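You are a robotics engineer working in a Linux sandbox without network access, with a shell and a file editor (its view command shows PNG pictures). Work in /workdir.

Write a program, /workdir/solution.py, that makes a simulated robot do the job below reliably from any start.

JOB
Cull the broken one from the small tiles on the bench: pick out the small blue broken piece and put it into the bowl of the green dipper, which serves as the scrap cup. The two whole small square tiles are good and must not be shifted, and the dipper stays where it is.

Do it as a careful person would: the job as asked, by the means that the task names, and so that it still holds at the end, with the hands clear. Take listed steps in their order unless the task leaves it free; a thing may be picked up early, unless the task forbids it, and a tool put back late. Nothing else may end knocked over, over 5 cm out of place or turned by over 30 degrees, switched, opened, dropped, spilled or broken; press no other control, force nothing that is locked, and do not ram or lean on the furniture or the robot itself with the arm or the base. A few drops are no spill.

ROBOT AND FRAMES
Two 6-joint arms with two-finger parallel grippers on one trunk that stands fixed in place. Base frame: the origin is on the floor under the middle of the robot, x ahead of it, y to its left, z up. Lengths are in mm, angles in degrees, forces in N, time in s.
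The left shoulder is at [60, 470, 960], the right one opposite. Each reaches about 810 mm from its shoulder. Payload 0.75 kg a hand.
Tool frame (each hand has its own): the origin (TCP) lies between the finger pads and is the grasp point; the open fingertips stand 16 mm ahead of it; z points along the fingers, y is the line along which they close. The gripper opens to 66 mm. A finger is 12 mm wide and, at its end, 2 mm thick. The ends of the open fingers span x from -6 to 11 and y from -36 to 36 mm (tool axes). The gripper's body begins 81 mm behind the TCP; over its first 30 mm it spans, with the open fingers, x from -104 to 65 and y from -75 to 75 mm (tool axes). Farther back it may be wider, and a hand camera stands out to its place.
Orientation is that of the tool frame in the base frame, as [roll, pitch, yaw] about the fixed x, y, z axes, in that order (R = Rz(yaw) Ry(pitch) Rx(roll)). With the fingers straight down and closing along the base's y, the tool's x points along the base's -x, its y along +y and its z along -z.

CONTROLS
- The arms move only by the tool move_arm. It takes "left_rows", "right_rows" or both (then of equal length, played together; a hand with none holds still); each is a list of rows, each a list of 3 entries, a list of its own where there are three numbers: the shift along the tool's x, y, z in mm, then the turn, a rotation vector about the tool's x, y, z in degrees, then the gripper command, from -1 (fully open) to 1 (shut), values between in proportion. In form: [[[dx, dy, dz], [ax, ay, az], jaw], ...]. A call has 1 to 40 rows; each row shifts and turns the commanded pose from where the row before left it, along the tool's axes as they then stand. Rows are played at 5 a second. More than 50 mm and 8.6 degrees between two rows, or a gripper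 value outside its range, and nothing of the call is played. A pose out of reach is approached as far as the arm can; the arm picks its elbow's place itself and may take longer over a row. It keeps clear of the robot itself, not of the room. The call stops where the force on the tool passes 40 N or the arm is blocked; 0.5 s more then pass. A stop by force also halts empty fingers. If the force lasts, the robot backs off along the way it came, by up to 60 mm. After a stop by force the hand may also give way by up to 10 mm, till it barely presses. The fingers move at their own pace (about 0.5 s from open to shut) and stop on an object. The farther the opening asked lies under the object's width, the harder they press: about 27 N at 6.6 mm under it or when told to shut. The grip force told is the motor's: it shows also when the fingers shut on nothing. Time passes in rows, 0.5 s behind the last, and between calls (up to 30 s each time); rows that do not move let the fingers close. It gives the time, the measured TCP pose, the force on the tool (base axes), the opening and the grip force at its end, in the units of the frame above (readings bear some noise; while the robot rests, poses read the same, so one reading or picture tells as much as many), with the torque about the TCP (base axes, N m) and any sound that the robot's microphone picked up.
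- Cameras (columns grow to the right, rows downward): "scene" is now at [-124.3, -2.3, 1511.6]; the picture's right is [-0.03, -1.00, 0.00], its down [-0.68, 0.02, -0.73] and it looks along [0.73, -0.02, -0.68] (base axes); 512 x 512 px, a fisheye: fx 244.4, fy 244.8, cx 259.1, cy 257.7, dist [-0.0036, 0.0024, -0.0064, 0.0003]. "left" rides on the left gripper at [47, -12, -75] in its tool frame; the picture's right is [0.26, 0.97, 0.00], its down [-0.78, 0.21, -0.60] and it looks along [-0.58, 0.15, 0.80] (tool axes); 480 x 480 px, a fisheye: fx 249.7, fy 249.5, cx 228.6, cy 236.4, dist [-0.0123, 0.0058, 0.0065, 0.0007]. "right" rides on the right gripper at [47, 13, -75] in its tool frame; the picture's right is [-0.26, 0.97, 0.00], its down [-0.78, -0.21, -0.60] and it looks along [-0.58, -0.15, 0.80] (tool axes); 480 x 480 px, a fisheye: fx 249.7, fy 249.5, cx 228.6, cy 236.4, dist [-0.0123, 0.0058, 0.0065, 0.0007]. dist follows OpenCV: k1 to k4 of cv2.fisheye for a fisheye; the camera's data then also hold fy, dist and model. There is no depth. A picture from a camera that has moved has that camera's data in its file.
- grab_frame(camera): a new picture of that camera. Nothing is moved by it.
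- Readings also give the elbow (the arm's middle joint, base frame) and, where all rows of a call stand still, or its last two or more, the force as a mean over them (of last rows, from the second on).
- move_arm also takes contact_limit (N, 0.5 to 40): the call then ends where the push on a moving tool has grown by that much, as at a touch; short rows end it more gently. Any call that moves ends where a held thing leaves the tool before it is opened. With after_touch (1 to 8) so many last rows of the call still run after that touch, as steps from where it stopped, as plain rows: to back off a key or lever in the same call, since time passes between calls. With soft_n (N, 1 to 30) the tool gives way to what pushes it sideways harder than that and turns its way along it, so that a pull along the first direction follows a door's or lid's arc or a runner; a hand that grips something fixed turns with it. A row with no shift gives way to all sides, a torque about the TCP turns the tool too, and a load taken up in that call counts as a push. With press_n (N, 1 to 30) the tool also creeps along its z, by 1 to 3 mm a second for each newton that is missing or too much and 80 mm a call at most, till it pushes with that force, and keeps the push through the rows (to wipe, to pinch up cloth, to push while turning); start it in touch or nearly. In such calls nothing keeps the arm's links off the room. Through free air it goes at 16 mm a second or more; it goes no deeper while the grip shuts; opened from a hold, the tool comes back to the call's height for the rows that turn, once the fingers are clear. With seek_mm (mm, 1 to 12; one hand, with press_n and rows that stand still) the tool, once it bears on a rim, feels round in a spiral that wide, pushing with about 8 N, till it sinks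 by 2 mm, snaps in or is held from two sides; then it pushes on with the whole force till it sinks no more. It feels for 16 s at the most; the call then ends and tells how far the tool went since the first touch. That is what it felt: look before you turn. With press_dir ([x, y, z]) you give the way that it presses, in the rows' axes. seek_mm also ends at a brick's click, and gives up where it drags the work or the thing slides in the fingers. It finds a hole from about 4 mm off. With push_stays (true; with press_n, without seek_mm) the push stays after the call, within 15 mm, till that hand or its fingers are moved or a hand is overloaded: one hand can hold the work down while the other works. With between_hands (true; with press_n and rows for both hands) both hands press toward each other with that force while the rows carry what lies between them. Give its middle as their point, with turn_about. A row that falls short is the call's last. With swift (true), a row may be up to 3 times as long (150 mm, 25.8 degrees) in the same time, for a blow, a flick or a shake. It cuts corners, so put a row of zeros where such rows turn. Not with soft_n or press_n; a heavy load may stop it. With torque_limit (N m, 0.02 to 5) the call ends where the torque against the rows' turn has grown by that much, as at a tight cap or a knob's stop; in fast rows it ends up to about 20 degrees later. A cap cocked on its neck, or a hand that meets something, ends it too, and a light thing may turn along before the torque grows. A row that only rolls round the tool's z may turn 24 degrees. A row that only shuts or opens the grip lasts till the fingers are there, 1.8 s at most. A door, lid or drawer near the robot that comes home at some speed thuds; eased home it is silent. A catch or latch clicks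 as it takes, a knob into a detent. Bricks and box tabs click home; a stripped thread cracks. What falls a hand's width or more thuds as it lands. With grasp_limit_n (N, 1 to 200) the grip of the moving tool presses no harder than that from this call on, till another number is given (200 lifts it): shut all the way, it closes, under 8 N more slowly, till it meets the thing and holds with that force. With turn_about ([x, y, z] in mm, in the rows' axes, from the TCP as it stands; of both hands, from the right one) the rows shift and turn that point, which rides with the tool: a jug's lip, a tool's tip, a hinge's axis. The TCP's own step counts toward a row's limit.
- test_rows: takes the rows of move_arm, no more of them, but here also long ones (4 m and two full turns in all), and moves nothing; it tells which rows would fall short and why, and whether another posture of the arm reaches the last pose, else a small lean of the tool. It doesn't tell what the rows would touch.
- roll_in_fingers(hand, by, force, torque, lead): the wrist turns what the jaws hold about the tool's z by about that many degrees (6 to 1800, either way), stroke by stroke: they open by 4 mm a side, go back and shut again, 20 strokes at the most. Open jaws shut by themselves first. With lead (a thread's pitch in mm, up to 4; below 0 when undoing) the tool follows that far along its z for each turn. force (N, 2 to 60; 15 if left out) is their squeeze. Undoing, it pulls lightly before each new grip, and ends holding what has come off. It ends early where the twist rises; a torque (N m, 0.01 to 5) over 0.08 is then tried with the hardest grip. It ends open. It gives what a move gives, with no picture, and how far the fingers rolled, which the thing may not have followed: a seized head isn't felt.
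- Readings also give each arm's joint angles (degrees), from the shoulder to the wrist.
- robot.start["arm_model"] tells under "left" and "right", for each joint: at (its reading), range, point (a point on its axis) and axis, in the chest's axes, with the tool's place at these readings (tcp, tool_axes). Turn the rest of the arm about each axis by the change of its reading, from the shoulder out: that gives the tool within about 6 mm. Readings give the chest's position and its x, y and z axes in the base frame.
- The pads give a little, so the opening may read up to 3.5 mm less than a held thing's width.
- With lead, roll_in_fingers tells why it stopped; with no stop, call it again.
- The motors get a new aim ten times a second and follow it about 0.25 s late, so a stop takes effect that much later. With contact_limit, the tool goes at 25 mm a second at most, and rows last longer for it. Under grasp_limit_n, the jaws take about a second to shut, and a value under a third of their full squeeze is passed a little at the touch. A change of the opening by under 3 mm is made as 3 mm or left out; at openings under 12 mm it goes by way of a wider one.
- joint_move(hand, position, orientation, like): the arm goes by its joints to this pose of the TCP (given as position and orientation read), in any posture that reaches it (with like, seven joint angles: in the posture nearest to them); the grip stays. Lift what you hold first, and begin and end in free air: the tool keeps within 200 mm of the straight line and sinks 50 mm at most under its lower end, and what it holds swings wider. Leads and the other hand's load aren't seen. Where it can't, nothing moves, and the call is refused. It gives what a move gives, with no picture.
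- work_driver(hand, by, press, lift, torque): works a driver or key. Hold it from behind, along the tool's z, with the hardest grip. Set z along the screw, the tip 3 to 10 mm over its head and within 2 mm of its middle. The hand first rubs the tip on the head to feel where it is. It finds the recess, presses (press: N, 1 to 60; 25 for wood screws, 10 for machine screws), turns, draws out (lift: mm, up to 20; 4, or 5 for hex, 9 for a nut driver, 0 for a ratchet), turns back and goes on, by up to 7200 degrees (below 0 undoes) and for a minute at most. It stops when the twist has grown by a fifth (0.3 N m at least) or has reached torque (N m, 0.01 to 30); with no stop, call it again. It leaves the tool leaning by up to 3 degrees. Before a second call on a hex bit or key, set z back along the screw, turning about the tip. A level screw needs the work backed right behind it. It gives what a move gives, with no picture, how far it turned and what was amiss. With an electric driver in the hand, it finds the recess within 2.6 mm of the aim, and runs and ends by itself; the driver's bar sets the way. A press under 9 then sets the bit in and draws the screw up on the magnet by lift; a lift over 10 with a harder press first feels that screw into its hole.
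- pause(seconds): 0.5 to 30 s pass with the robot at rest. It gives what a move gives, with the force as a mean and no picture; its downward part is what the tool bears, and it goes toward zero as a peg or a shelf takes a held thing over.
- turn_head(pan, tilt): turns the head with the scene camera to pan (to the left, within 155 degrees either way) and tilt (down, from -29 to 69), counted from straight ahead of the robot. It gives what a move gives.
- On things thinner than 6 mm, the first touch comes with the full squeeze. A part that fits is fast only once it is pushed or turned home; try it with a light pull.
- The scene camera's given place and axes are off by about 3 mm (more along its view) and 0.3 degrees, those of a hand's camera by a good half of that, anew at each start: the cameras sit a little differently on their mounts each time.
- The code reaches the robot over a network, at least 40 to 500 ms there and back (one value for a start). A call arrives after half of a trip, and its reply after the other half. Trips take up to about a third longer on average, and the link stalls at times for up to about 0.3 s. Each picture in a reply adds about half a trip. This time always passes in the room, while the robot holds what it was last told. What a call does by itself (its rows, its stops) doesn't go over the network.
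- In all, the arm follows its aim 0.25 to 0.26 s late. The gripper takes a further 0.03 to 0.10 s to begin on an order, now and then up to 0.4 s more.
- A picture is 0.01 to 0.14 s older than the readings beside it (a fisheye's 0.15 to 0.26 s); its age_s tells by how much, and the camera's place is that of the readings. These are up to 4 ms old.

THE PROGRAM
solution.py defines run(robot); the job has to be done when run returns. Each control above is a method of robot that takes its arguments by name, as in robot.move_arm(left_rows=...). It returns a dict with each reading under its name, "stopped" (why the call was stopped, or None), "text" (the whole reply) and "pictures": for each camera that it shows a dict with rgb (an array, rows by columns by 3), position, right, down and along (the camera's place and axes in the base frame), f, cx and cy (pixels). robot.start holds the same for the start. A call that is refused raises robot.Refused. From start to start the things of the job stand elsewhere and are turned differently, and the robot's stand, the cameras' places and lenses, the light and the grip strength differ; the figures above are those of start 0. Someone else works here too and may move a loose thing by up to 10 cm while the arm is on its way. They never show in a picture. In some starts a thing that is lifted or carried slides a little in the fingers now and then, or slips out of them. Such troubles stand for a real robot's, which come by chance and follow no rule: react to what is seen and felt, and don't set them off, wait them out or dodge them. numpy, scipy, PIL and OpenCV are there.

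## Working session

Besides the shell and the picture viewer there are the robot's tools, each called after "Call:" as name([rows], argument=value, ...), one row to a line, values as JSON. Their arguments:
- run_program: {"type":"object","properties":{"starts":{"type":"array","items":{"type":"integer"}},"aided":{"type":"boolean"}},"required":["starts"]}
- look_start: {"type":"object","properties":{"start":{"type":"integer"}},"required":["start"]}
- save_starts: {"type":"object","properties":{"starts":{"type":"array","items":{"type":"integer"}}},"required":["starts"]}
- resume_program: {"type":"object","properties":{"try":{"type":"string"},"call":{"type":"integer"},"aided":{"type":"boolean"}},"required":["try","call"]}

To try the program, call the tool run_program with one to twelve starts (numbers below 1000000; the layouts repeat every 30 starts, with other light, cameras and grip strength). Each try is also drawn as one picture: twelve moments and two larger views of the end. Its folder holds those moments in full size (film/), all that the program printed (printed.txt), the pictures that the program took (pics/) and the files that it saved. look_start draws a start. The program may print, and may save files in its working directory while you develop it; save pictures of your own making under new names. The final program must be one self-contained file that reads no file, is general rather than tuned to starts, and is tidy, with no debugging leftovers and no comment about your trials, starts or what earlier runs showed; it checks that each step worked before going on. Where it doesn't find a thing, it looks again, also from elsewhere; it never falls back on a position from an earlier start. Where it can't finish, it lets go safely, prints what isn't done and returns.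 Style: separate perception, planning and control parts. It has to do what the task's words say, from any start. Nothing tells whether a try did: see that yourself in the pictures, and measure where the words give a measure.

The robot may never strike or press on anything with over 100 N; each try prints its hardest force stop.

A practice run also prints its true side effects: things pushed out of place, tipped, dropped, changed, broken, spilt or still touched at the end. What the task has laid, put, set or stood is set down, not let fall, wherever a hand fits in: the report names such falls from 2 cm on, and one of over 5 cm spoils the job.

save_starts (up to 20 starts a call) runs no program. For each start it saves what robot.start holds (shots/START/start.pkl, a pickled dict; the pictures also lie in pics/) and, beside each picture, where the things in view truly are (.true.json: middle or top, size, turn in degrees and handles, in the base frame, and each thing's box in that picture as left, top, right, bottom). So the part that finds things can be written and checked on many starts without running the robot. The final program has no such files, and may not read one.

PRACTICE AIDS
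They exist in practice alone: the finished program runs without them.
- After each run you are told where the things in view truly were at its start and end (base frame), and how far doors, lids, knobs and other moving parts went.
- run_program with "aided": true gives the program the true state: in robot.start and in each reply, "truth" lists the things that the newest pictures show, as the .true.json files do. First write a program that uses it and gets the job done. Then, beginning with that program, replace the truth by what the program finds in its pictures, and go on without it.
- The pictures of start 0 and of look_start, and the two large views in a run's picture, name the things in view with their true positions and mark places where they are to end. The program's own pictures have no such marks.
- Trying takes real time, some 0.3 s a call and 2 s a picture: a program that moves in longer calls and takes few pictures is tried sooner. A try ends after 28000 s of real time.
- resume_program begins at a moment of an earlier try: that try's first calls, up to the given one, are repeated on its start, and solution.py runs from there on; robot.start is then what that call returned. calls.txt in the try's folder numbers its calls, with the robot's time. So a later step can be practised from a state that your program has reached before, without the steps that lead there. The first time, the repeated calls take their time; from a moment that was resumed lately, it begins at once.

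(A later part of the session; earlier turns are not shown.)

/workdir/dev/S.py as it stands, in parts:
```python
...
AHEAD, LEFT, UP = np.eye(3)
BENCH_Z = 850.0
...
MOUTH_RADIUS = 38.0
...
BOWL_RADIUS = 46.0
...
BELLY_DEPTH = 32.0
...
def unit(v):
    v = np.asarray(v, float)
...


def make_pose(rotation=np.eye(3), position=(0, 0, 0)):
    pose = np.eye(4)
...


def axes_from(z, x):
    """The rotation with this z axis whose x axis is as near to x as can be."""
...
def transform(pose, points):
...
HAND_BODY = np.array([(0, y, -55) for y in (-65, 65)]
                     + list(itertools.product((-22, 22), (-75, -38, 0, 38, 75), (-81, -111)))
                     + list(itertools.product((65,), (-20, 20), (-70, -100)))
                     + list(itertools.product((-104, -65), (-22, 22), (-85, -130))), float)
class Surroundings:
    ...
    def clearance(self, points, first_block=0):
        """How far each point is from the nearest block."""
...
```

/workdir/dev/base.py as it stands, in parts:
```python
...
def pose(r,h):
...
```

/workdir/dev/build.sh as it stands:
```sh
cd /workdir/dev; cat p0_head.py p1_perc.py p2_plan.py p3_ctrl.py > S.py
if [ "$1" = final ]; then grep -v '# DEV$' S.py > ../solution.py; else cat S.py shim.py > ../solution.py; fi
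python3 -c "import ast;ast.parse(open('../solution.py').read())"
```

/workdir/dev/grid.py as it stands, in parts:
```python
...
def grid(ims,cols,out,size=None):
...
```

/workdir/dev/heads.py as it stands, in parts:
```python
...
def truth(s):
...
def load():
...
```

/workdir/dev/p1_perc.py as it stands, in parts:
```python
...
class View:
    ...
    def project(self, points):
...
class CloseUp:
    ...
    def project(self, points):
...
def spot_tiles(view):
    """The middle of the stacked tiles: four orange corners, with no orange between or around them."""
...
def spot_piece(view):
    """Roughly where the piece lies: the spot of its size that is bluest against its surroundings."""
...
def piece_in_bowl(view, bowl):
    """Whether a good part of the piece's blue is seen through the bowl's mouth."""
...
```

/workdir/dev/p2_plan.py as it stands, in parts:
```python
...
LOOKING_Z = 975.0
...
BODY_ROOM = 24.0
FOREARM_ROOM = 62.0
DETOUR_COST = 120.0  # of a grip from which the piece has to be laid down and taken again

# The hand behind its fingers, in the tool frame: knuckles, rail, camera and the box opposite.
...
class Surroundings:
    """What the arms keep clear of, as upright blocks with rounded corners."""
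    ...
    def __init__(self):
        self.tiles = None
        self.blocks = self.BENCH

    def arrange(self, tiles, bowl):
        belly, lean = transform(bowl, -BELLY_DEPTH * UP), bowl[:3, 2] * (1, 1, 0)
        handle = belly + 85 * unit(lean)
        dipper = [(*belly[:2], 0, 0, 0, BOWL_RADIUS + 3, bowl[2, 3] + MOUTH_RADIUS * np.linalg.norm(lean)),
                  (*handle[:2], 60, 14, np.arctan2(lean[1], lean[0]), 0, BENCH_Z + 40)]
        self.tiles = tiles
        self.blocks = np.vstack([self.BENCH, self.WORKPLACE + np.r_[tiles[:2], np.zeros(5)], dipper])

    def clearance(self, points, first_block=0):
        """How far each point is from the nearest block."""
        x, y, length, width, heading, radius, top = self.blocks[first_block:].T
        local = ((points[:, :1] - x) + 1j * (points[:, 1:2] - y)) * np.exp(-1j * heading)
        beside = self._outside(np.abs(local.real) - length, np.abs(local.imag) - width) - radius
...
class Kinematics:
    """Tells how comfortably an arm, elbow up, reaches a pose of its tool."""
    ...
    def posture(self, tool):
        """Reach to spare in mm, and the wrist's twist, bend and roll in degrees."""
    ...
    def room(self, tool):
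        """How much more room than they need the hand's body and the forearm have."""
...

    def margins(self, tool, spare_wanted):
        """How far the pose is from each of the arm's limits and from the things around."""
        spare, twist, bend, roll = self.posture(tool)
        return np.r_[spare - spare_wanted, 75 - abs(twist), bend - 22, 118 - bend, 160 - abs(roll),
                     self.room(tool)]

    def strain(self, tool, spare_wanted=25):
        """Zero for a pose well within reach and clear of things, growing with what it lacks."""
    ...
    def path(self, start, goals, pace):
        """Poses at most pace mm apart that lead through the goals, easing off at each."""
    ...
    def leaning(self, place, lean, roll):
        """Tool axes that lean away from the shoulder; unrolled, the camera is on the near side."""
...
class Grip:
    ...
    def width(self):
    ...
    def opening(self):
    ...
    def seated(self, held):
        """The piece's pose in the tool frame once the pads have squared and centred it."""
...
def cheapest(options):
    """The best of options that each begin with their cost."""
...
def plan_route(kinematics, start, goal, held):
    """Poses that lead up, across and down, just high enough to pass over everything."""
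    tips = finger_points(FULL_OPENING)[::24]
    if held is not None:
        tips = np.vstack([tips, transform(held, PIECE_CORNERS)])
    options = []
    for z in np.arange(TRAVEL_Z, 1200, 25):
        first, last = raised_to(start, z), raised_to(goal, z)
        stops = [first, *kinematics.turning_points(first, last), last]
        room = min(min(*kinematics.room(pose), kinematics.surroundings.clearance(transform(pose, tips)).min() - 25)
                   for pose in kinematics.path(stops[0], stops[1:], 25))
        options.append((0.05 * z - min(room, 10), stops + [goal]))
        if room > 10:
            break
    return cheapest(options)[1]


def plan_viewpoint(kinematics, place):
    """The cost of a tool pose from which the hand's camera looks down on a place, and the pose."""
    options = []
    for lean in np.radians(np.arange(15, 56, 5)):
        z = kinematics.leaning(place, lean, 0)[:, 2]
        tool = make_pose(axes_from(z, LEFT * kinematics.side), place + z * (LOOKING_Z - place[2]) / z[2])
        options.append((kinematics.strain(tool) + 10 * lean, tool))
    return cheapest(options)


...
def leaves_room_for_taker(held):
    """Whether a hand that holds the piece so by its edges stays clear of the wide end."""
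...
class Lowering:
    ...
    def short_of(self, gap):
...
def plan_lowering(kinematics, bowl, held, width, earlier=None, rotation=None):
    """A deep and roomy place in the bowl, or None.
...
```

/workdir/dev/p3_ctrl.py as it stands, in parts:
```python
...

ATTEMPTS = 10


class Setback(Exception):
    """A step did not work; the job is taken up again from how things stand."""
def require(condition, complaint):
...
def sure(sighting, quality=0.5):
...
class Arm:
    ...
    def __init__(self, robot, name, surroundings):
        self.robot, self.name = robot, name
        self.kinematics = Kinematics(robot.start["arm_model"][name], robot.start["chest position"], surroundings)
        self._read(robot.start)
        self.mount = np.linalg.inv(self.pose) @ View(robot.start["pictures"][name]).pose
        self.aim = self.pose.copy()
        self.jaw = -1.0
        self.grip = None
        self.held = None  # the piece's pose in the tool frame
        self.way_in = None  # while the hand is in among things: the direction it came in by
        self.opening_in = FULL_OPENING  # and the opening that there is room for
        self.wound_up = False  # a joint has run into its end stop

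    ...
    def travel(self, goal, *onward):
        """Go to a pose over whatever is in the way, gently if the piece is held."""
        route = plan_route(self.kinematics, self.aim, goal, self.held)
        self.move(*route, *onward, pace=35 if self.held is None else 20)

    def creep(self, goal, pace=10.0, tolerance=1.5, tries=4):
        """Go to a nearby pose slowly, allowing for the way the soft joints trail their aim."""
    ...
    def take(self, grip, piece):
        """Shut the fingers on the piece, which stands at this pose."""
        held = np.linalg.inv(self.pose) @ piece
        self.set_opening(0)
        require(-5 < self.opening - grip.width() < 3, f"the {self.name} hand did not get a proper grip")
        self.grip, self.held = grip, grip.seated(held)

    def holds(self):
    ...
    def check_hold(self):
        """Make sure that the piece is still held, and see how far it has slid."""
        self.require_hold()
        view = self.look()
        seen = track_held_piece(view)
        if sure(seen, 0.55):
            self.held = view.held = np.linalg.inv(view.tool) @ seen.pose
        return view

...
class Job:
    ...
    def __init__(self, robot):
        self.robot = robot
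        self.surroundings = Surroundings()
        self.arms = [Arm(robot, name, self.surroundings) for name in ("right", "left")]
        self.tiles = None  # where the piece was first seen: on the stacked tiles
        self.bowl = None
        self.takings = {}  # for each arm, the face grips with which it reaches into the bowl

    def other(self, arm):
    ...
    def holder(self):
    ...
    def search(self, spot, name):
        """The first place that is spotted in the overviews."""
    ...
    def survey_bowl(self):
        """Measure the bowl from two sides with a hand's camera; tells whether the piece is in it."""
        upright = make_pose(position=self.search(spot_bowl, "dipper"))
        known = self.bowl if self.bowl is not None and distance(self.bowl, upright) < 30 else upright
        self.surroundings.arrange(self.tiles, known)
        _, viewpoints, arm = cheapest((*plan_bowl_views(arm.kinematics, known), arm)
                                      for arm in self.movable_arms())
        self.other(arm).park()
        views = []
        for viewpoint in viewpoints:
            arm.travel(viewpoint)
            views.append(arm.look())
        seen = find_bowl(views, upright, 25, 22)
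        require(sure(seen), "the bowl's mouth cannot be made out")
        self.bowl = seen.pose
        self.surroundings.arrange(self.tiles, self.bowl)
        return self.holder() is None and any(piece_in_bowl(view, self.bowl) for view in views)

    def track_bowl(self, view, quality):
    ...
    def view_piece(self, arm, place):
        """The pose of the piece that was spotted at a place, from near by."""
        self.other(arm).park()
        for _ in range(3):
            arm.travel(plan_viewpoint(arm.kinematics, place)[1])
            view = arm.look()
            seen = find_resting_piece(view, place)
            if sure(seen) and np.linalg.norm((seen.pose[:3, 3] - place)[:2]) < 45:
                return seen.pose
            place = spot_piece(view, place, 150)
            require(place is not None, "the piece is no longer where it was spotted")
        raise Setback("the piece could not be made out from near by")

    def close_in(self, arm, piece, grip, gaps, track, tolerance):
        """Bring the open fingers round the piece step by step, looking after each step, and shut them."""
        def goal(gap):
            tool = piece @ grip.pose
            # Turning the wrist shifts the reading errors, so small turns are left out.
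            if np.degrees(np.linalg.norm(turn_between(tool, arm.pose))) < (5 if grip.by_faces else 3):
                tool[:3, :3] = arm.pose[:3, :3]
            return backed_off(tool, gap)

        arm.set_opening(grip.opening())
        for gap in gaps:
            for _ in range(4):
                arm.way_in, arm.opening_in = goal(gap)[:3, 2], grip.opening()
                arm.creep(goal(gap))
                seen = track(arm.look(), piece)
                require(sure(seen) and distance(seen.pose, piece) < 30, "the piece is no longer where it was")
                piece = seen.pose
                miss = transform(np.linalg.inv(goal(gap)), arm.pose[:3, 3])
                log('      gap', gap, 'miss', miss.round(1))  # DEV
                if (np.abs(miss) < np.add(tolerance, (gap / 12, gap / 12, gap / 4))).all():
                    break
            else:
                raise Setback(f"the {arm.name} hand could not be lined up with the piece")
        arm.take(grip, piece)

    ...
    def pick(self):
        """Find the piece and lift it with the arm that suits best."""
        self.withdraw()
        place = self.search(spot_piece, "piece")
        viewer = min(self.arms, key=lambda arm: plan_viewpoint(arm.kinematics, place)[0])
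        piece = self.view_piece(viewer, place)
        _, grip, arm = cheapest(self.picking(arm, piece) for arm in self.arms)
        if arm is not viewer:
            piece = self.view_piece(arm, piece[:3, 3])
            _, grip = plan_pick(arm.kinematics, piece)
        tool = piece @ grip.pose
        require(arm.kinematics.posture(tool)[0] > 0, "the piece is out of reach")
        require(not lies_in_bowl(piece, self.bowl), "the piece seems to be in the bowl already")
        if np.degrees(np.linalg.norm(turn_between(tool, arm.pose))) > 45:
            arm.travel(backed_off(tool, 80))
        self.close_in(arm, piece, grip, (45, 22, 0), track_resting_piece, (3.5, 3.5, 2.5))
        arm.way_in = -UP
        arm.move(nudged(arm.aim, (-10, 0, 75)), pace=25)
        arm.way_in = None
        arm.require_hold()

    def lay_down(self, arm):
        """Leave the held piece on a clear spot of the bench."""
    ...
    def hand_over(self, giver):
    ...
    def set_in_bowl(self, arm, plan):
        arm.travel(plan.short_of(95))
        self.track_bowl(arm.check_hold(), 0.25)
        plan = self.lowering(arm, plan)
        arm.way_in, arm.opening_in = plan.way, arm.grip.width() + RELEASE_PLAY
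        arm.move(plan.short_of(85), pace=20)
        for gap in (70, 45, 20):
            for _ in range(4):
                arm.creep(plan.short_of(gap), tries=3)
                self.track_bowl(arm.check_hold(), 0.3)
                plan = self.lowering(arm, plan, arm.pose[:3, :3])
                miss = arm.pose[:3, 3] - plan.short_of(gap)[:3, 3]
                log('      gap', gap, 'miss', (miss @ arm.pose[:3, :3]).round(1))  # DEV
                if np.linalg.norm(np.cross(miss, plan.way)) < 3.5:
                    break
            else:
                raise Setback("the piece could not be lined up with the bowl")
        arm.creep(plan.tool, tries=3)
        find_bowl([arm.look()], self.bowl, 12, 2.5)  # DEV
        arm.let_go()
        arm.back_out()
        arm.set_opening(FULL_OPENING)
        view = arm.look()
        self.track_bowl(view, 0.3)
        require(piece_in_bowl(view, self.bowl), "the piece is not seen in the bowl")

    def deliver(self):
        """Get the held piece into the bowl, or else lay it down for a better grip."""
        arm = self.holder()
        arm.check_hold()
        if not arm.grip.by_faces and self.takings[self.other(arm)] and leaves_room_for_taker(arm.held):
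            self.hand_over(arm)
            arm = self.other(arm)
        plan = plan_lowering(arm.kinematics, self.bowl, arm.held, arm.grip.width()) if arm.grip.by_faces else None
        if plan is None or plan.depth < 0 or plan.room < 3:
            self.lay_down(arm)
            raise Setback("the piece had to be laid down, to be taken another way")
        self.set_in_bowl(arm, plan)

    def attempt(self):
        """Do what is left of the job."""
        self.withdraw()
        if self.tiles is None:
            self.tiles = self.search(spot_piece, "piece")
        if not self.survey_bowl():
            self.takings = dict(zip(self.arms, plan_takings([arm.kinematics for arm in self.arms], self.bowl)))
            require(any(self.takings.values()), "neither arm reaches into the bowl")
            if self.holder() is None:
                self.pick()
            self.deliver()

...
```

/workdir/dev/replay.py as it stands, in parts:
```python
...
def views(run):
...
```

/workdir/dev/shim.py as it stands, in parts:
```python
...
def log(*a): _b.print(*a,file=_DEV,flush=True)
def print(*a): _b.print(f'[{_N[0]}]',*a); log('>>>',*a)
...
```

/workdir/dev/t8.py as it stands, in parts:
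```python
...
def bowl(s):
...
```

```bash
cd /workdir/dev; python3 - <<'E'
def edit(fn,pairs):
    s=open(fn).read()
    for a,b in pairs:
        assert s.count(a)==1,(s.count(a),a)
        s=s.replace(a,b)
    open(fn,'w').write(s)
edit('p2_plan.py',[
('''        self.tiles = None
        self.blocks = self.BENCH

    def arrange(self, tiles, bowl):
        belly, lean = transform(bowl, -BELLY_DEPTH * UP), bowl[:3, 2] * (1, 1, 0)
        handle = belly + 85 * unit(lean)
        dipper = [(*belly[:2], 0, 0, 0, BOWL_RADIUS + 3, bowl[2, 3] + MOUTH_RADIUS * np.linalg.norm(lean)),
                  (*handle[:2], 60, 14, np.arctan2(lean[1], lean[0]), 0, BENCH_Z + 40)]
        self.tiles = tiles
        self.blocks = np.vstack([self.BENCH, self.WORKPLACE + np.r_[tiles[:2], np.zeros(5)], dipper])
''','''        self.tiles = None
        self.blocks = self.fixed = self.BENCH

    def place_tiles(self, tiles):
        self.tiles = tiles
        self.blocks = self.fixed = np.vstack([self.BENCH, self.WORKPLACE + np.r_[tiles[:2], np.zeros(5)]])

    def place_dipper(self, bowl):
        belly, lean = transform(bowl, -BELLY_DEPTH * UP), bowl[:3, 2] * (1, 1, 0)
        handle = belly + 85 * unit(lean)
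        self.blocks = np.vstack([
            self.fixed,
            (*belly[:2], 0, 0, 0, BOWL_RADIUS + 3, bowl[2, 3] + MOUTH_RADIUS * np.linalg.norm(lean)),
            (*handle[:2], 60, 14, np.arctan2(lean[1], lean[0]), 0, BENCH_Z + 40)])
'''),
('''    def margins(self, tool, spare_wanted):
''','''    def passes(self, poses):
        """Whether the arm gets through these poses, if need be with less room than it likes."""
        return all(min(self.room(pose)) > -ROOM_IN_RESERVE for pose in poses)

    def margins(self, tool, spare_wanted):
'''),
('''FOREARM_ROOM = 62.0
''','''FOREARM_ROOM = 62.0
ROOM_IN_RESERVE = 18.0
'''),
('''    """Poses that lead up, across and down, just high enough to pass over everything."""
''','''    """Poses that lead up, across and down, just high enough to pass over everything, or None."""
'''),
('''        options.append((0.05 * z - min(room, 10), stops + [goal]))
        if room > 10:
            break
    return cheapest(options)[1]
''','''        options.append((0.05 * z - min(room, 10), stops + [goal]))
        if room > 10:
            break
    route = cheapest(options)[1]
    return route if kinematics.passes(kinematics.path(route[0], route[1:], 25)) else None
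'''),
('''def plan_viewpoint(kinematics, place):
    """The cost of a tool pose from which the hand's camera looks down on a place, and the pose."""
    options = []
    for lean in np.radians(np.arange(15, 56, 5)):
        z = kinematics.leaning(place, lean, 0)[:, 2]
        tool = make_pose(axes_from(z, LEFT * kinematics.side), place + z * (LOOKING_Z - place[2]) / z[2])
        options.append((kinematics.strain(tool) + 10 * lean, tool))
    return cheapest(options)
''','''def plan_viewpoint(kinematics, place, look=0):
    """The cost of a tool pose from which the hand's camera looks down on a place, and the pose.

    Each further look prefers another side for the camera.
    """
    sides = (LEFT * kinematics.side, -AHEAD, -LEFT * kinematics.side)
    options = []
    for lean, side, rise in itertools.product(np.radians(np.arange(15, 56, 5)), range(3), (0, 25, 50, 75)):
        z = kinematics.leaning(place, lean, 0)[:, 2]
        tool = make_pose(axes_from(z, sides[side]), place + z * (LOOKING_Z + rise - place[2]) / z[2])
        options.append((kinematics.strain(tool) + 10 * lean + 0.2 * rise + 12 * (side != look), tool))
    return cheapest(options)
'''),
])
edit('p3_ctrl.py',[
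('''ATTEMPTS = 10
''','''ATTEMPTS = 12
TRIES_WITH_A_GRIP = 3
'''),
('''        self.held = None  # the piece's pose in the tool frame
''','''        self.held = None  # the piece's pose in the tool frame
        self.tries = 0  # to deliver the piece with this grip
'''),
('''        route = plan_route(self.kinematics, self.aim, goal, self.held)
''','''        route = plan_route(self.kinematics, self.aim, goal, self.held)
        require(route is not None, f"the {self.name} arm has no clear way")
'''),
('''        self.grip, self.held = grip, grip.seated(held)
''','''        self.grip, self.held, self.tries = grip, grip.seated(held), 0
'''),
('''        if sure(seen, 0.55):
''','''        if sure(seen, 0.68):
'''),
('''        self.tiles = None  # where the piece was first seen: on the stacked tiles
        self.bowl = None
''','''        self.bowl = None
        self.lifted = False  # the piece has been off the tiles
'''),
('''        self.surroundings.arrange(self.tiles, known)
''','''        self.surroundings.place_dipper(known)
'''),
('''        self.surroundings.arrange(self.tiles, self.bowl)
        return self.holder() is None and any(piece_in_bowl(view, self.bowl) for view in views)
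''','''        self.surroundings.place_dipper(self.bowl)
        return self.lifted and self.holder() is None and any(piece_in_bowl(view, self.bowl) for view in views)
'''),
('''        for _ in range(3):
            arm.travel(plan_viewpoint(arm.kinematics, place)[1])
''','''        for look in range(3):
            arm.travel(plan_viewpoint(arm.kinematics, place, look)[1])
'''),
('''            if sure(seen) and np.linalg.norm((seen.pose[:3, 3] - place)[:2]) < 45:
                return seen.pose
            place = spot_piece(view, place, 150)
''','''            if sure(seen, 0.7 - 0.05 * look) and np.linalg.norm((seen.pose[:3, 3] - place)[:2]) < 45:
                return seen.pose
            place = spot_piece(view)
'''),
('''            for _ in range(4):
                arm.way_in, arm.opening_in = goal(gap)[:3, 2], grip.opening()
''','''            for leeway in LEEWAYS:
                arm.way_in, arm.opening_in = goal(gap)[:3, 2], grip.opening()
'''),
('''                if (np.abs(miss) < np.add(tolerance, (gap / 12, gap / 12, gap / 4))).all():
''','''                if (np.abs(miss) < np.add(tolerance, (gap / 12, gap / 12, gap / 4)) + leeway).all():
'''),
('''TRIES_WITH_A_GRIP = 3
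''','''TRIES_WITH_A_GRIP = 3
LEEWAYS = (0, 0, 0.7, 1.4, 2)  # how much more a hand may be off at each try to line it up
'''),
('''        require(arm.kinematics.posture(tool)[0] > 0, "the piece is out of reach")
''','''        require(arm.kinematics.posture(tool)[0] > 0 and arm.kinematics.passes([tool]), "the piece is out of reach")
'''),
('''        arm.way_in = -UP
''','''        arm.way_in, self.lifted = -UP, True
'''),
('''            for _ in range(4):
                arm.creep(plan.short_of(gap), tries=3)
''','''            for leeway in LEEWAYS:
                arm.creep(plan.short_of(gap), tries=3)
'''),
('''                if np.linalg.norm(np.cross(miss, plan.way)) < 3.5:
''','''                if np.linalg.norm(np.cross(miss, plan.way)) < 3.5 + leeway:
'''),
('''        arm = self.holder()
        arm.check_hold()
        if not arm.grip.by_faces and self.takings[self.other(arm)] and leaves_room_for_taker(arm.held):
            self.hand_over(arm)
            arm = self.other(arm)
        plan = plan_lowering(arm.kinematics, self.bowl, arm.held, arm.grip.width()) if arm.grip.by_faces else None
        if plan is None or plan.depth < 0 or plan.room < 3:
            self.lay_down(arm)
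            raise Setback("the piece had to be laid down, to be taken another way")
        self.set_in_bowl(arm, plan)
''','''        arm = self.holder()
        arm.check_hold()
        arm.tries += 1
        if arm.tries <= TRIES_WITH_A_GRIP:
            if not arm.grip.by_faces and self.takings[self.other(arm)] and leaves_room_for_taker(arm.held):
                self.hand_over(arm)
                arm = self.other(arm)
            plan = arm.grip.by_faces and plan_lowering(arm.kinematics, self.bowl, arm.held, arm.grip.width())
            if plan and plan.depth > 0 and plan.room > 3:
                self.set_in_bowl(arm, plan)
                return
        self.lay_down(arm)
        raise Setback("the piece had to be laid down, to be taken another way")
'''),
('''        if self.tiles is None:
            self.tiles = self.search(spot_piece, "piece")
''','''        if self.surroundings.tiles is None:
            self.surroundings.place_tiles(self.search(spot_tiles, "stack of tiles"))
'''),
])
E
sh build.sh; cat t8.py; cat > t35.py <<'E'
from replay import *
import glob
S.log=lambda *a:None
import heads
for run in sorted(glob.glob('../runs/009*')+glob.glob('../runs/01*')):
    st,L,F=pickle.load(open(run+'/log.pkl','rb')); s=int(run.split('start')[1]); t=heads.truth(s)
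    SUR=S.Surroundings(); SUR.place_tiles(t['tiles']); SUR.place_dipper(S.make_pose(S.axes_from(t['n'],S.AHEAD),t['mouth']))
    K={h:S.Kinematics(st['arm_model'][h],st['chest position'],SUR) for h in('left','right')}; m=[]
    for i,(n,k,r) in enumerate(L):
        if n=='move_arm':
            for h in K:
                if h+'_rows' in k: m.append((*K[h].room(S.make_pose(*pose(r,h)[::-1])),i+1))
    m=np.array(m); print(run[8:],m[m[:,0].argmin()],m[m[:,1].argmin()])
E
python3 t35.py
```

```text
import S,pickle,numpy as np,json,glob,time,sys
np.set_printoptions(suppress=True,precision=0,linewidth=200)
st=pickle.load(open('../shots/0/start.pkl','rb'))
SUR=S.Surroundings()
K={h:S.Kinematics(st['arm_model'][h],st['chest position'],SUR) for h in('left','right')}
po=lambda h,T:np.array(K[h].posture(T)).round()
def bowl(s):
    th={t['name']:t for f in glob.glob(f'../shots/{s}/pics/*.true.json') for t in json.load(open(f))['things']}
    d=th['green dipper'];yaw=np.radians(d['yaw']);t=np.radians(d['tilt']);h=np.array([np.cos(yaw),np.sin(yaw),0]); n=h*np.sin(t)+[0,0,np.cos(t)]
    C=np.array(d['centre'])-49.5*(h*np.cos(t)-[0,0,np.sin(t)])+33*n; B=S.make_pose(S.axes_from(n,S.AHEAD),C)
    O=np.array(th['small diamond tile']['centre']); SUR.arrange(O,B); return B,O
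if __name__=='__main__':
  for s in range(30):
    B,O=bowl(s); C=B[:3,3]; n=B[:3,2]; side=S.unit(np.cross(S.UP,n)); hd=S.unit(n*(1,1,0))
    print(s,C[:2]-O[:2],'%.0f'%np.degrees(np.arctan2(n[1],n[0])),end=' '); t0=time.time()
    for h,cs in(('left',-1),('left',1)):
        H=np.linalg.inv(S.face_grip(cs).pose);l=S.plan_lowering(K[h],B,H,18)
        if l is None: print('| none',end=' '); continue
        T=l.tool; P=T@H
        print('| c%4.0f d%3.0f r%3.0f lean %2.0f roll %4.0f view %2.0f along %3.0f'%(l.cost,l.depth,l.parameters[3],np.degrees(np.arccos(-T[2,2])),po(h,T)[3],np.degrees(S.angle_between(S.transform(T,S.CAMERA)-C,n)),(P[:3,3]-C)@hd),np.array(K[h].room(T)),end=' ')
    c,ts=S.plan_bowl_views(K['left'],S.make_pose(position=C)); print('V %.0f'%c,po('left',ts[0])[3],'t%.1f'%(time.time()-t0))
009_start30 [-22.9  69.5  32. ] [10.6 26.7 96. ]
009_start31 [-17.3  65.9  30. ] [35.6 25.8 42. ]
009_start35 [-16.2  70.6  30. ] [23.2 35.  41. ]
009_start53 [-18.1  56.3  32. ] [ 7.7 13.6 75. ]
009_start56 [-13.6  82.4  20. ] [11.  40.2 67. ]
009_start57 [-14.9  81.   26. ] [ 20.1 -21.5  46. ]
010_start60 [19.1 52.4 16. ] [19.1 52.4 16. ]
010_start61 [-23.3  57.6 114. ] [ 8.2 47.3 65. ]
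010_start62 [-19.   73.6  42. ] [11.1 27.7 94. ]
010_start63 [-38.7   8.5  36. ] [-23.3 -39.6  49. ]
010_start64 [-16.8  72.4  23. ] [31.2 31.8 52. ]
010_start65 [-18.7  67.8  40. ] [33.  37.5 49. ]
010_start66 [-7.4 91.4 30. ] [47.9 30.2 84. ]
010_start67 [-16.5  71.5  23. ] [29.   9.3 48. ]
010_start68 [-16.7  50.9   9. ] [13.  3. 67.]
010_start69 [-14.1  84.4  27. ] [10.5 31.9 78. ]
010_start70 [-17.9  69.7  30. ] [18.7 31.4 68. ]
010_start87 [-28.2  50.8  36. ] [-27.4  48.   32. ]
```

```bash
cd /workdir/dev; sed -i 's/SUR.arrange(O,B)/SUR.place_tiles(O); SUR.place_dipper(B)/' t8.py; cat > t36.py <<'E'
from replay import *
import heads
for run,c in (('009_start30',32),('009_start31',30),('010_start62',42),('010_start68',9),('010_start70',30),('009_start56',20)):
    st,L,F=pickle.load(open('../runs/'+run+'/log.pkl','rb')); s=int(run.split('start')[1]); t=heads.truth(s)
    SUR=S.Surroundings(); SUR.place_tiles(t['tiles']); SUR.place_dipper(S.make_pose(S.axes_from(t['n'],S.AHEAD),t['mouth']))
    n,k,r=L[c-1]; h='left' if 'left_rows' in k else 'right'; T=S.make_pose(*pose(r,h)[::-1]); P=S.transform(T,S.HAND_BODY); i=SUR.clearance(P).argmin()
    B=SUR.blocks; d=[]
    for b in B: SUR.blocks=b[None]; d.append(SUR.clearance(P[i:i+1])[0])
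    print(run,h,T[:3,3]-t['tiles']*(1,1,0),T[:3,2]*100,S.HAND_BODY[i],P[i]-t['tiles']*(1,1,0),np.argmin(d),min(d).round())
E
python3 t36.py; ls ../runs/009_start30/ ../runs/009_start30/film
```

```text
009_start30 right [  5.2 -13.2 908.8] [  3.6  18.1 -98.3] [ 22. -75. -81.] [ 78.9 -43.2 988.4] 3 1.0
009_start31 right [  3.5 -14.9 913.5] [  7.1  30.3 -95. ] [ 22. -75. -81.] [ 74.1 -56.3 990.8] 3 7.0
010_start62 right [  4.8 -10.4 909.6] [  7.6  21.1 -97.5] [ 22. -75. -81.] [ 75.  -43.9 990.9] 3 5.0
010_start68 left [  57.5  302.3 1027.4] [ 21.7 -22.5 -95. ] [ 65.  20. -70.] [  12.1  375.4 1073.4] 7 7.0
010_start70 right [  4.7 -10.4 909.5] [  8.6  26.4 -96.1] [ 22. -75. -81.] [ 74.1 -48.3 989.6] 3 6.0
009_start56 right [  4.1 -16.8 921.2] [ 10.4  22.  -97. ] [ 22. -75. -81.] [  72.6  -47.  1005.2] 3 10.0
../runs/009_start30/:
calls.txt
dev.txt
film
film.png
fits.png
log.pkl
pics
printed.txt
solution.py

../runs/009_start30/film:
00_0s.png
01_7s.png
02_21s.png
03_28s.png
04_44s.png
05_64s.png
06_86s.png
07_99s.png
08_118s.png
09_142s.png
10_169s.png
11_177s.png
```

```bash
cd /workdir/dev; sed -n 18,40p ../runs/009_start30/dev.txt | cut -c1-220; cat ../runs/009_start30/printed.txt; cat > t37.py <<'E'
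from replay import *
import cv2,heads
S.log=lambda *a:None
ims=[]
for run,tags in (('009_start30',('15r','19r')),('010_start62',('28r','47r')),('010_start70',('15r','35r'))):
    V,F=views('../runs/'+run); t=heads.truth(int(run[-2:]))
    for tag in tags:
        v=V[tag](); im=np.clip(v.rgb,0,255).astype(np.uint8).copy()
        off=[f[4][:3,3] for f in F if f[0]=='find_resting_piece'][0]-(t['tiles']*(1,1,0)+(3,-3,891))
        O=t['tiles']*(1,1,0)+off
        for z,r in ((998,170),(975,170)):
            cv2.polylines(im,[v.project(O+(250,-40,z)+r*S.CIRCLE).astype(np.int32)],True,(255,0,0) if z>990 else (255,255,0),1)
        ims.append(im)
grid(ims,3,'../v.png')
E
python3 t37.py
```

```text
      blue 0.0
 11 t=21.5 left n=19 [283.1, 270.3, 1136.6] F [11.9, -9.9, 8.8] w 65.9 0.0 q [ 42 -10  86   0 104  42]   
        TRUE broken [503.0, -132.0, 891.0] -90.0 0
        TRUE green  [552.0, 17.0, 871.0] -95.0 21
   [13s] spot_piece [ 512. -128.  885.]
 14 t=27.6 right n=21 [493.0, -141.7, 981.3] F [2.4, 2.8, 6.9] w 65.9 0.1 q [ 37  27  68   0  70 -54]   
        TRUE broken [503.0, -132.0, 891.0] -90.0 0
        TRUE green  [552.0, 17.0, 871.0] -95.0 21
   [15r] find_resting_piece q=0.92 (array([ 498.9, -135. ,  888.5]), array([-12.8,  -7.1,   3.5])) 
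 16 t=31.3 right n=3 [492.8, -142.1, 979.9] F [1.4, 2.0, 5.4] w 60.1 0.0 q [ 37  27  68   0  70 -54]   
 17 t=33.3 right n=7 [500.5, -153.8, 945.7] F [-20.4, -10.9, -4.6] w 60.1 0.0 q [ 32  35  62  11  77 -64]   
 18 t=34.5 right n=3 [504.4, -154.0, 947.1] F [-19.6, -11.2, -3.3] w 60.1 0.1 q [ 31  35  60  11  78 -65]   
        TRUE broken [503.0, -132.0, 891.0] -90.0 0
        TRUE green  [552.0, 17.0, 871.0] -95.0 21
   [19r] track_resting_piece q=0.70 (array([ 501.2, -132.3,  892.7]), array([2.3, 2.7, 4.3])) [-1.6 -3.6 -0.1]
      gap 45 miss [ 7.  -1.5  5.3]
 20 t=37.0 right n=5 [506.7, -145.5, 934.3] F [-2.3, -2.9, 3.1] w 60.1 0.1 q [ 33  35  62   8  73 -63]   
 21 t=38.2 right n=3 [505.8, -144.8, 929.9] F [6.1, 2.3, 4.7] w 60.1 0.0 q [ 33  35  63   8  72 -63]   
 22 t=39.4 right n=3 [502.2, -146.9, 921.7] F [9.9, 6.1, 1.7] w 60.1 0.1 q [ 33  35  65   8  72 -63]   
 23 t=40.9 right n=4 [501.7, -146.5, 922.7] F [-0.5, -0.9, -3.5] w 60.1 0.0 q [ 34  35  64   8  72 -63]   
        TRUE broken [503.0, -132.0, 891.0] -90.0 0
        TRUE green  [552.0, 17.0, 871.0] -95.0 21
   [24r] track_resting_piece q=0.83 (array([ 501.5, -134.5,  892.1]), array([ 0.3, -2.2, -0.7])) [-0.3 -0.5 -0.5]
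[102] The broken piece lies in the dipper's bowl.
```

View /workdir/v.png

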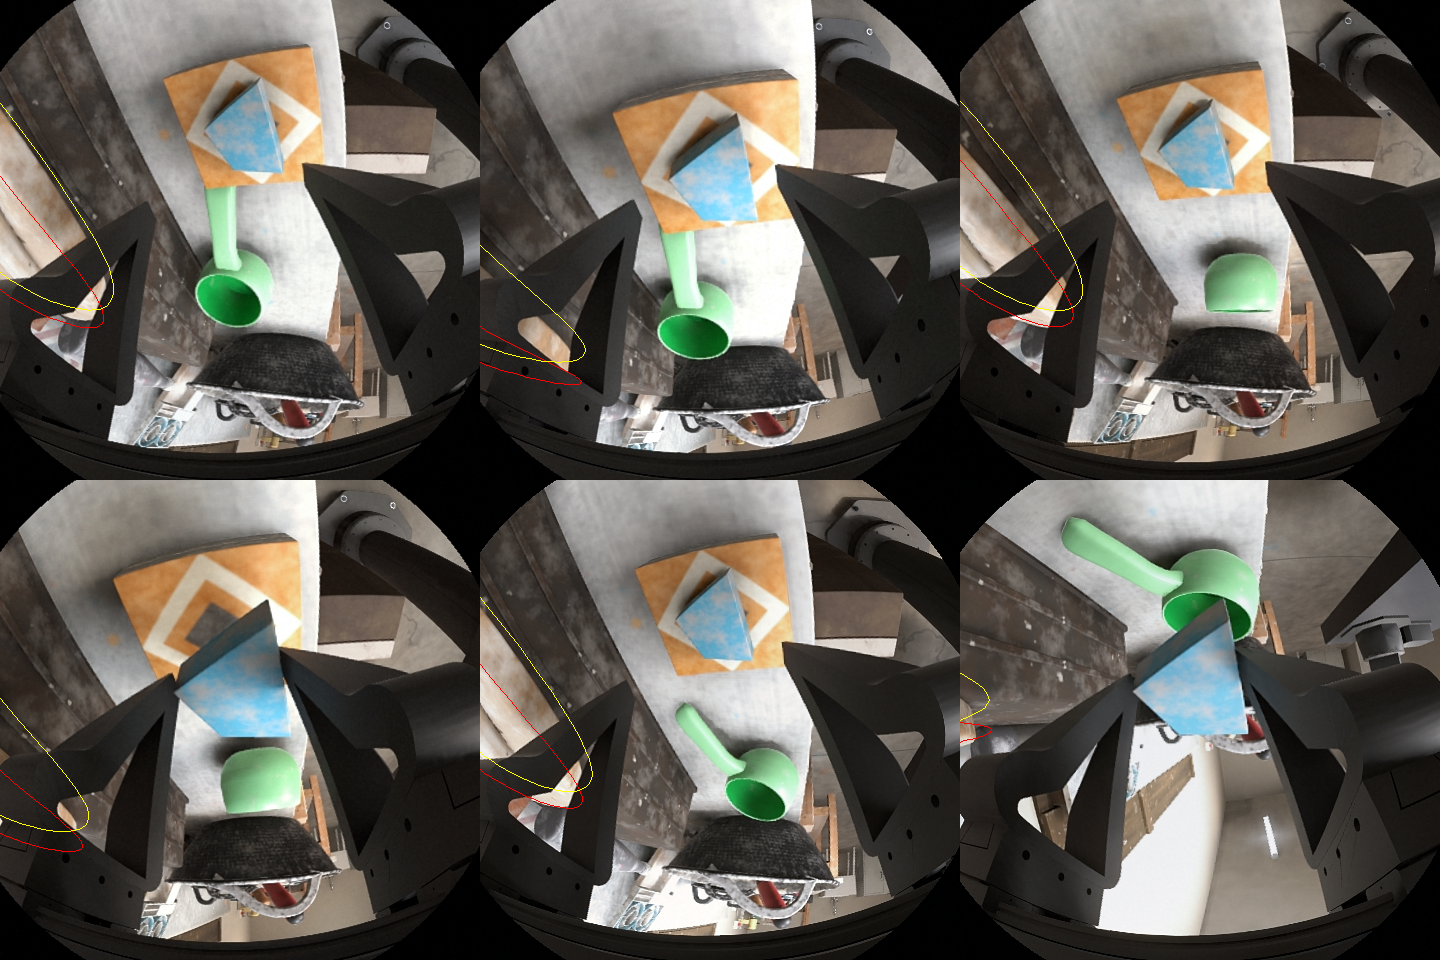

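```bash
cd /workdir/dev; sed -n 41,62p ../runs/009_start30/dev.txt | grep -v TRUE | cut -c1-200; python3 -c "
from PIL import Image
import glob
print(Image.open('../runs/009_start30/film/04_44s.png').size)
for r in sorted(glob.glob('../runs/010*')): print(r, sorted(f.split('/')[-1] for f in glob.glob(r+'/film/*'))[3:6], [l.split()[1] for l in open(r+'/dev.txt') if ' w 4' in l][:1])"
```

```text
      gap 22 miss [2.4 2.6 7.3]
 25 t=43.1 right n=4 [507.1, -141.3, 924.1] F [-16.6, -11.8, -1.3] w 60.1 0.1 q [ 34  36  64   8  71 -63]   
 26 t=44.5 right n=4 [507.5, -140.8, 913.1] F [3.3, 1.4, 5.0] w 60.1 0.0 q [ 34  37  64   8  70 -63]   
 27 t=45.7 right n=3 [505.7, -141.5, 908.8] F [1.3, 2.6, 4.4] w 60.1 0.0 q [ 34  37  64   8  70 -63]   
 28 t=46.9 right n=3 [503.8, -143.7, 905.3] F [4.9, 4.7, 4.7] w 60.1 0.1 q [ 34  37  64   8  70 -63]   
   [29r] track_resting_piece q=0.75 (array([ 502.2, -134.4,  892. ]), array([ 0.7,  0.1, -0.1])) [-0.2  0.7  0.1]
      gap 0 miss [2.9 2.4 3. ]
 30 t=48.9 right n=3 [505.1, -143.0, 908.7] F [-19.2, -12.2, -3.1] w 60.1 0.0 q [ 34  38  63   8  72 -63]   
   [31r] track_resting_piece q=0.80 (array([ 502.3, -134.3,  892. ]), array([0.1, 0.1, 0. ])) [-0.2  0.5  0.4]
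      gap 0 miss [ 2.   1.2 -0.3]
 32 t=50.9 right n=3 [505.2, -143.2, 908.8] F [-18.4, -13.4, 0.4] w 43.3 29.3 q [ 34  38  63   8  72 -63]   
 33 t=52.7 right n=6 [496.0, -145.4, 958.5] F [0.4, 0.8, -9.3] w 43.3 29.6 q [ 34  36  56   8  83 -62]   
   [34r] track_held_piece q=0.81 (array([ 493.7, -135.4,  939.4]), array([ 1.9,  1.7, -2.2])) [ 0.7  1.9 -0.5]
 35 t=64.5 right n=15 [512.6, -49.9, 1014.2] F [8.4, 3.9, 4.2] w 43.3 29.9 q [ 31  36  58  45  63 -72]   
 36 t=66.0 right n=4 [514.6, -51.8, 1000.3] F [6.8, 5.1, 3.6] w 43.3 30.2 q [ 31  36  61  46  61 -75]   
 37 t=74.5 left n=39 [483.9, 26.8, 1091.5] F [-17.4, 14.8, -6.7] w 65.9 0.2 q [  38   24   65   34   50 -148]   
(640, 400)
../runs/010_start60 ['03_11s.png', '04_13s.png', '05_18s.png'] []
../runs/010_start61 ['03_109s.png', '04_156s.png', '05_178s.png'] []
../runs/010_start62 ['03_46s.png', '04_52s.png', '05_71s.png'] ['t=89.5']
../runs/010_start63 ['03_47s.png', '04_67s.png', '05_84s.png'] ['t=59.6']
../runs/010_start64 ['03_35s.png', '04_47s.png', '05_60s.png'] ['t=67.2']
../runs/010_start65 ['03_48s.png', '04_66s.png', '05_77s.png'] ['t=85.3']
../runs/010_start66 ['03_57s.png', '04_74s.png', '05_96s.png'] ['t=66.6']
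../runs/010_start67 ['03_35s.png', '04_48s.png', '05_64s.png'] ['t=50.0']
../runs/010_start68 ['03_35s.png', '04_56s.png', '05_67s.png'] ['t=71.5']
../runs/010_start69 ['03_36s.png', '04_47s.png', '05_59s.png'] ['t=64.1']
../runs/010_start70 ['03_36s.png', '04_48s.png', '05_61s.png'] ['t=60.9']
../runs/010_start87 ['03_62s.png', '04_95s.png', '05_135s.png'] ['t=67.3']
```

View /workdir/runs/009_start30/film/04_44s.png

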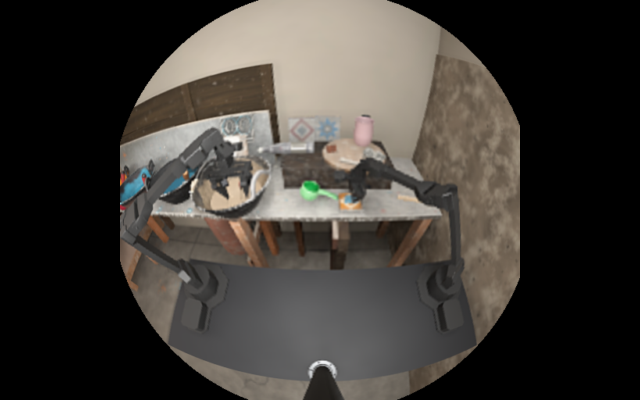

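```bash
cd /workdir/dev; cat > t38.py <<'E'
from replay import *
import glob,heads
LG=[]; S.log=lambda *a:LG.append(a[0].split()[-1])
np.set_printoptions(precision=0)
for run in sorted(glob.glob('../runs/009*')+glob.glob('../runs/01*')):
    if run[-2:] in('57','61','87','60'): continue
    V,F=views(run); t=heads.truth(int(run.split('start')[1])); print(run[8:],end=' '); n=0
    for tag,f in V.items():
        r=S.spot_tiles(f())
        if r is None: n+=1
        else: print(f'{tag}:{r[0]-t["tiles"][0]:.0f},{r[1]-t["tiles"][1]:.0f}({LG[-1][1:4]})',end=' ')
    print('| none',n,'| piece',[(f[4][:3,3]-t['tiles']*(1,1,0)-(3,-3,891)) for f in F if f[0]=='track_resting_piece'][-1])
E
python3 t38.py
```

```text
009_start30 4s:6,0(.35) 6s:4,0(.35) 8l:2,16(.25) 10l:-2,38(.22) 13s:4,2(.35) 15r:4,-8(.30) 19r:6,2(.29) 24r:6,-2(.28) 29r:6,-4(.29) 31r:6,-2(.30) 38l:4,26(.12) 44l:-6,24(.14) 54l:-116,-204(.08) 59l:-4,22(.08) 74l:2,22(.19) 79l:4,22(.19) 83l:2,24(.16) 91l:4,24(.09) 99l:2,22(.20) 102s:4,2(.24) | none 6 | piece [-1. -1.  1.]
009_start31 4s:2,4(.21) 6s:2,4(.21) 10l:-10,16(.09) 13s:2,4(.21) 15r:0,0(.22) 20r:6,6(.11) 23r:6,8(.09) 28r:-4,0(.11) 32r:-4,0(.12) 50l:-132,54(.08) 82s:0,4(.08) | none 11 | piece [-3. -1.  4.]
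009_start35 4s:8,-2(.16) 6s:8,-2(.16) 8l:-70,24(.14) 10l:-4,36(.11) 13s:6,-2(.16) 15r:8,6(.22) 19r:10,6(.19) 24r:10,8(.17) 29r:10,8(.19) 32r:10,8(.18) 45l:-136,120(.11) 50l:-138,110(.10) 56l:-142,96(.08) 81l:-26,34(.08) | none 9 | piece [-1.  2.  4.]
009_start53 4s:6,-2(.35) 6s:6,-2(.35) 13s:6,-2(.35) 15r:-2,-6(.31) 19r:-2,2(.26) 24r:-2,2(.31) 29r:0,4(.27) 31r:0,2(.26) 38l:-2,2(.24) 42l:-6,6(.22) 47l:-6,4(.22) 50l:-2,4(.20) 56l:2,18(.14) 78l:-4,20(.11) 81s:6,0(.26) | none 8 | piece [-7. -2.  4.]
009_start56 4s:-2,4(.36) 6s:-2,4(.36) 13s:-2,4(.36) 15r:6,-6(.32) 19r:4,-10(.28) 24r:2,-8(.29) 29r:0,-6(.29) 31r:0,-6(.29) 38l:10,-10(.13) 44l:12,-12(.23) 47l:10,-10(.24) 49l:8,-8(.22) 76s:-2,4(.28) | none 9 | piece [-6.  1. -1.]
010_start62 4s:4,-2(.34) 6s:6,-2(.34) 8s:2,-2(.34) 10r:4,-16(.37) 12s:4,0(.32) 15l:10,-12(.22) 17l:2,16(.28) 20s:4,0(.34) 22s:6,-2(.34) 24s:2,-2(.35) 26r:6,-16(.37) 28r:4,-10(.32) 31r:6,-10(.20) 36r:4,-8(.29) 41r:4,-8(.27) 44r:4,-8(.25) 51l:-2,8(.26) 56l:-2,8(.25) 61l:-2,6(.26) 66l:-2,6(.26) 71l:-2,6(.27) 100s:4,0(.26) | none 8 | piece [-3.  1. -4.]
010_start63 4s:20,-4(.32) 6s:20,-4(.32) 10l:-70,30(.09) 13s:20,-4(.32) 15r:14,-6(.17) 20r:10,-8(.16) 25r:8,-8(.15) 29r:6,-8(.14) 40s:20,-2(.22) 53s:20,-2(.22) 111l:-68,24(.08) 118s:20,-4(.19) | none 23 | piece [-5.  8. -8.]
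010_start64 4s:4,-2(.34) 6s:4,-2(.35) 8l:-14,8(.23) 13s:4,-2(.35) 15s:-4,-2(.34) 17r:4,-10(.26) 22r:4,-12(.20) 27r:2,-12(.22) 32r:0,-10(.21) 40l:-6,-10(.18) 44l:0,-12(.17) 47l:2,-10(.20) 51l:-62,-10(.16) 61l:-76,14(.08) 78s:4,-2(.25) | none 8 | piece [-6.  3. -6.]
010_start65 4s:2,0(.32) 6s:0,2(.31) 8l:-2,14(.27) 10l:0,22(.31) 13s:2,0(.32) 21r:2,2(.10) 24r:12,8(.13) 29r:2,2(.11) 34r:10,8(.15) 39r:10,8(.14) 42r:-26,4(.09) 47l:-68,28(.12) 53l:-10,8(.17) 57l:-10,8(.25) 62l:-10,8(.22) 89l:0,18(.20) 92s:0,0(.17) | none 7 | piece [0. 4. 3.]
010_start66 4s:2,0(.34) 6s:0,0(.34) 8l:-70,4(.10) 13s:0,0(.34) 15r:6,14(.18) 20r:6,12(.21) 23r:6,12(.23) 28r:4,12(.25) 31r:4,12(.26) 45l:-62,-12(.08) 73s:2,2(.25) 82l:-64,10(.08) 87l:-2,-10(.16) 92l:-2,-8(.16) 95l:-2,-2(.13) 122s:2,2(.25) | none 19 | piece [-6. 14.  2.]
010_start67 4s:-8,6(.36) 6s:-8,6(.36) 13s:-8,6(.36) 15r:4,-2(.28) 19r:4,-4(.26) 22r:4,-2(.29) 24r:2,-2(.29) 32l:-64,-4(.11) 38l:-56,-88(.10) 41l:-60,-12(.11) 46l:-58,-10(.10) 51l:-58,-10(.10) 80s:-6,6(.27) | none 10 | piece [-4.  1.  1.]
010_start68 4s:16,-4(.36) 6s:16,-4(.36) 13s:16,-4(.36) 15r:16,8(.24) 20r:2,-6(.24) 25r:2,-2(.25) 28r:4,0(.22) 33r:6,4(.11) 39r:0,4(.16) 41l:-4,-8(.24) 45l:-2,-10(.27) 50l:-2,-6(.25) 53l:0,-6(.27) 77s:16,-2(.26) | none 9 | piece [-3.  7. -3.]
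010_start69 4s:-6,2(.29) 6s:-6,0(.32) 8l:2,-4(.14) 13s:-6,0(.32) 15r:10,-2(.18) 19r:8,-2(.14) 23r:8,-4(.14) 28r:6,-4(.17) 33r:6,-4(.12) 38r:6,-4(.15) 46l:8,10(.13) 84s:-6,0(.18) | none 12 | piece [-2.  2.  1.]
010_start70 4s:-2,0(.35) 6s:-2,0(.35) 13s:0,0(.35) 15r:6,0(.31) 19r:8,2(.26) 24r:8,2(.25) 29r:6,2(.25) 37l:-32,-16(.11) 43l:10,-16(.25) 48l:6,-10(.19) 51l:6,-10(.19) 77s:-2,2(.27) | none 10 | piece [-1.  1.  1.]
```

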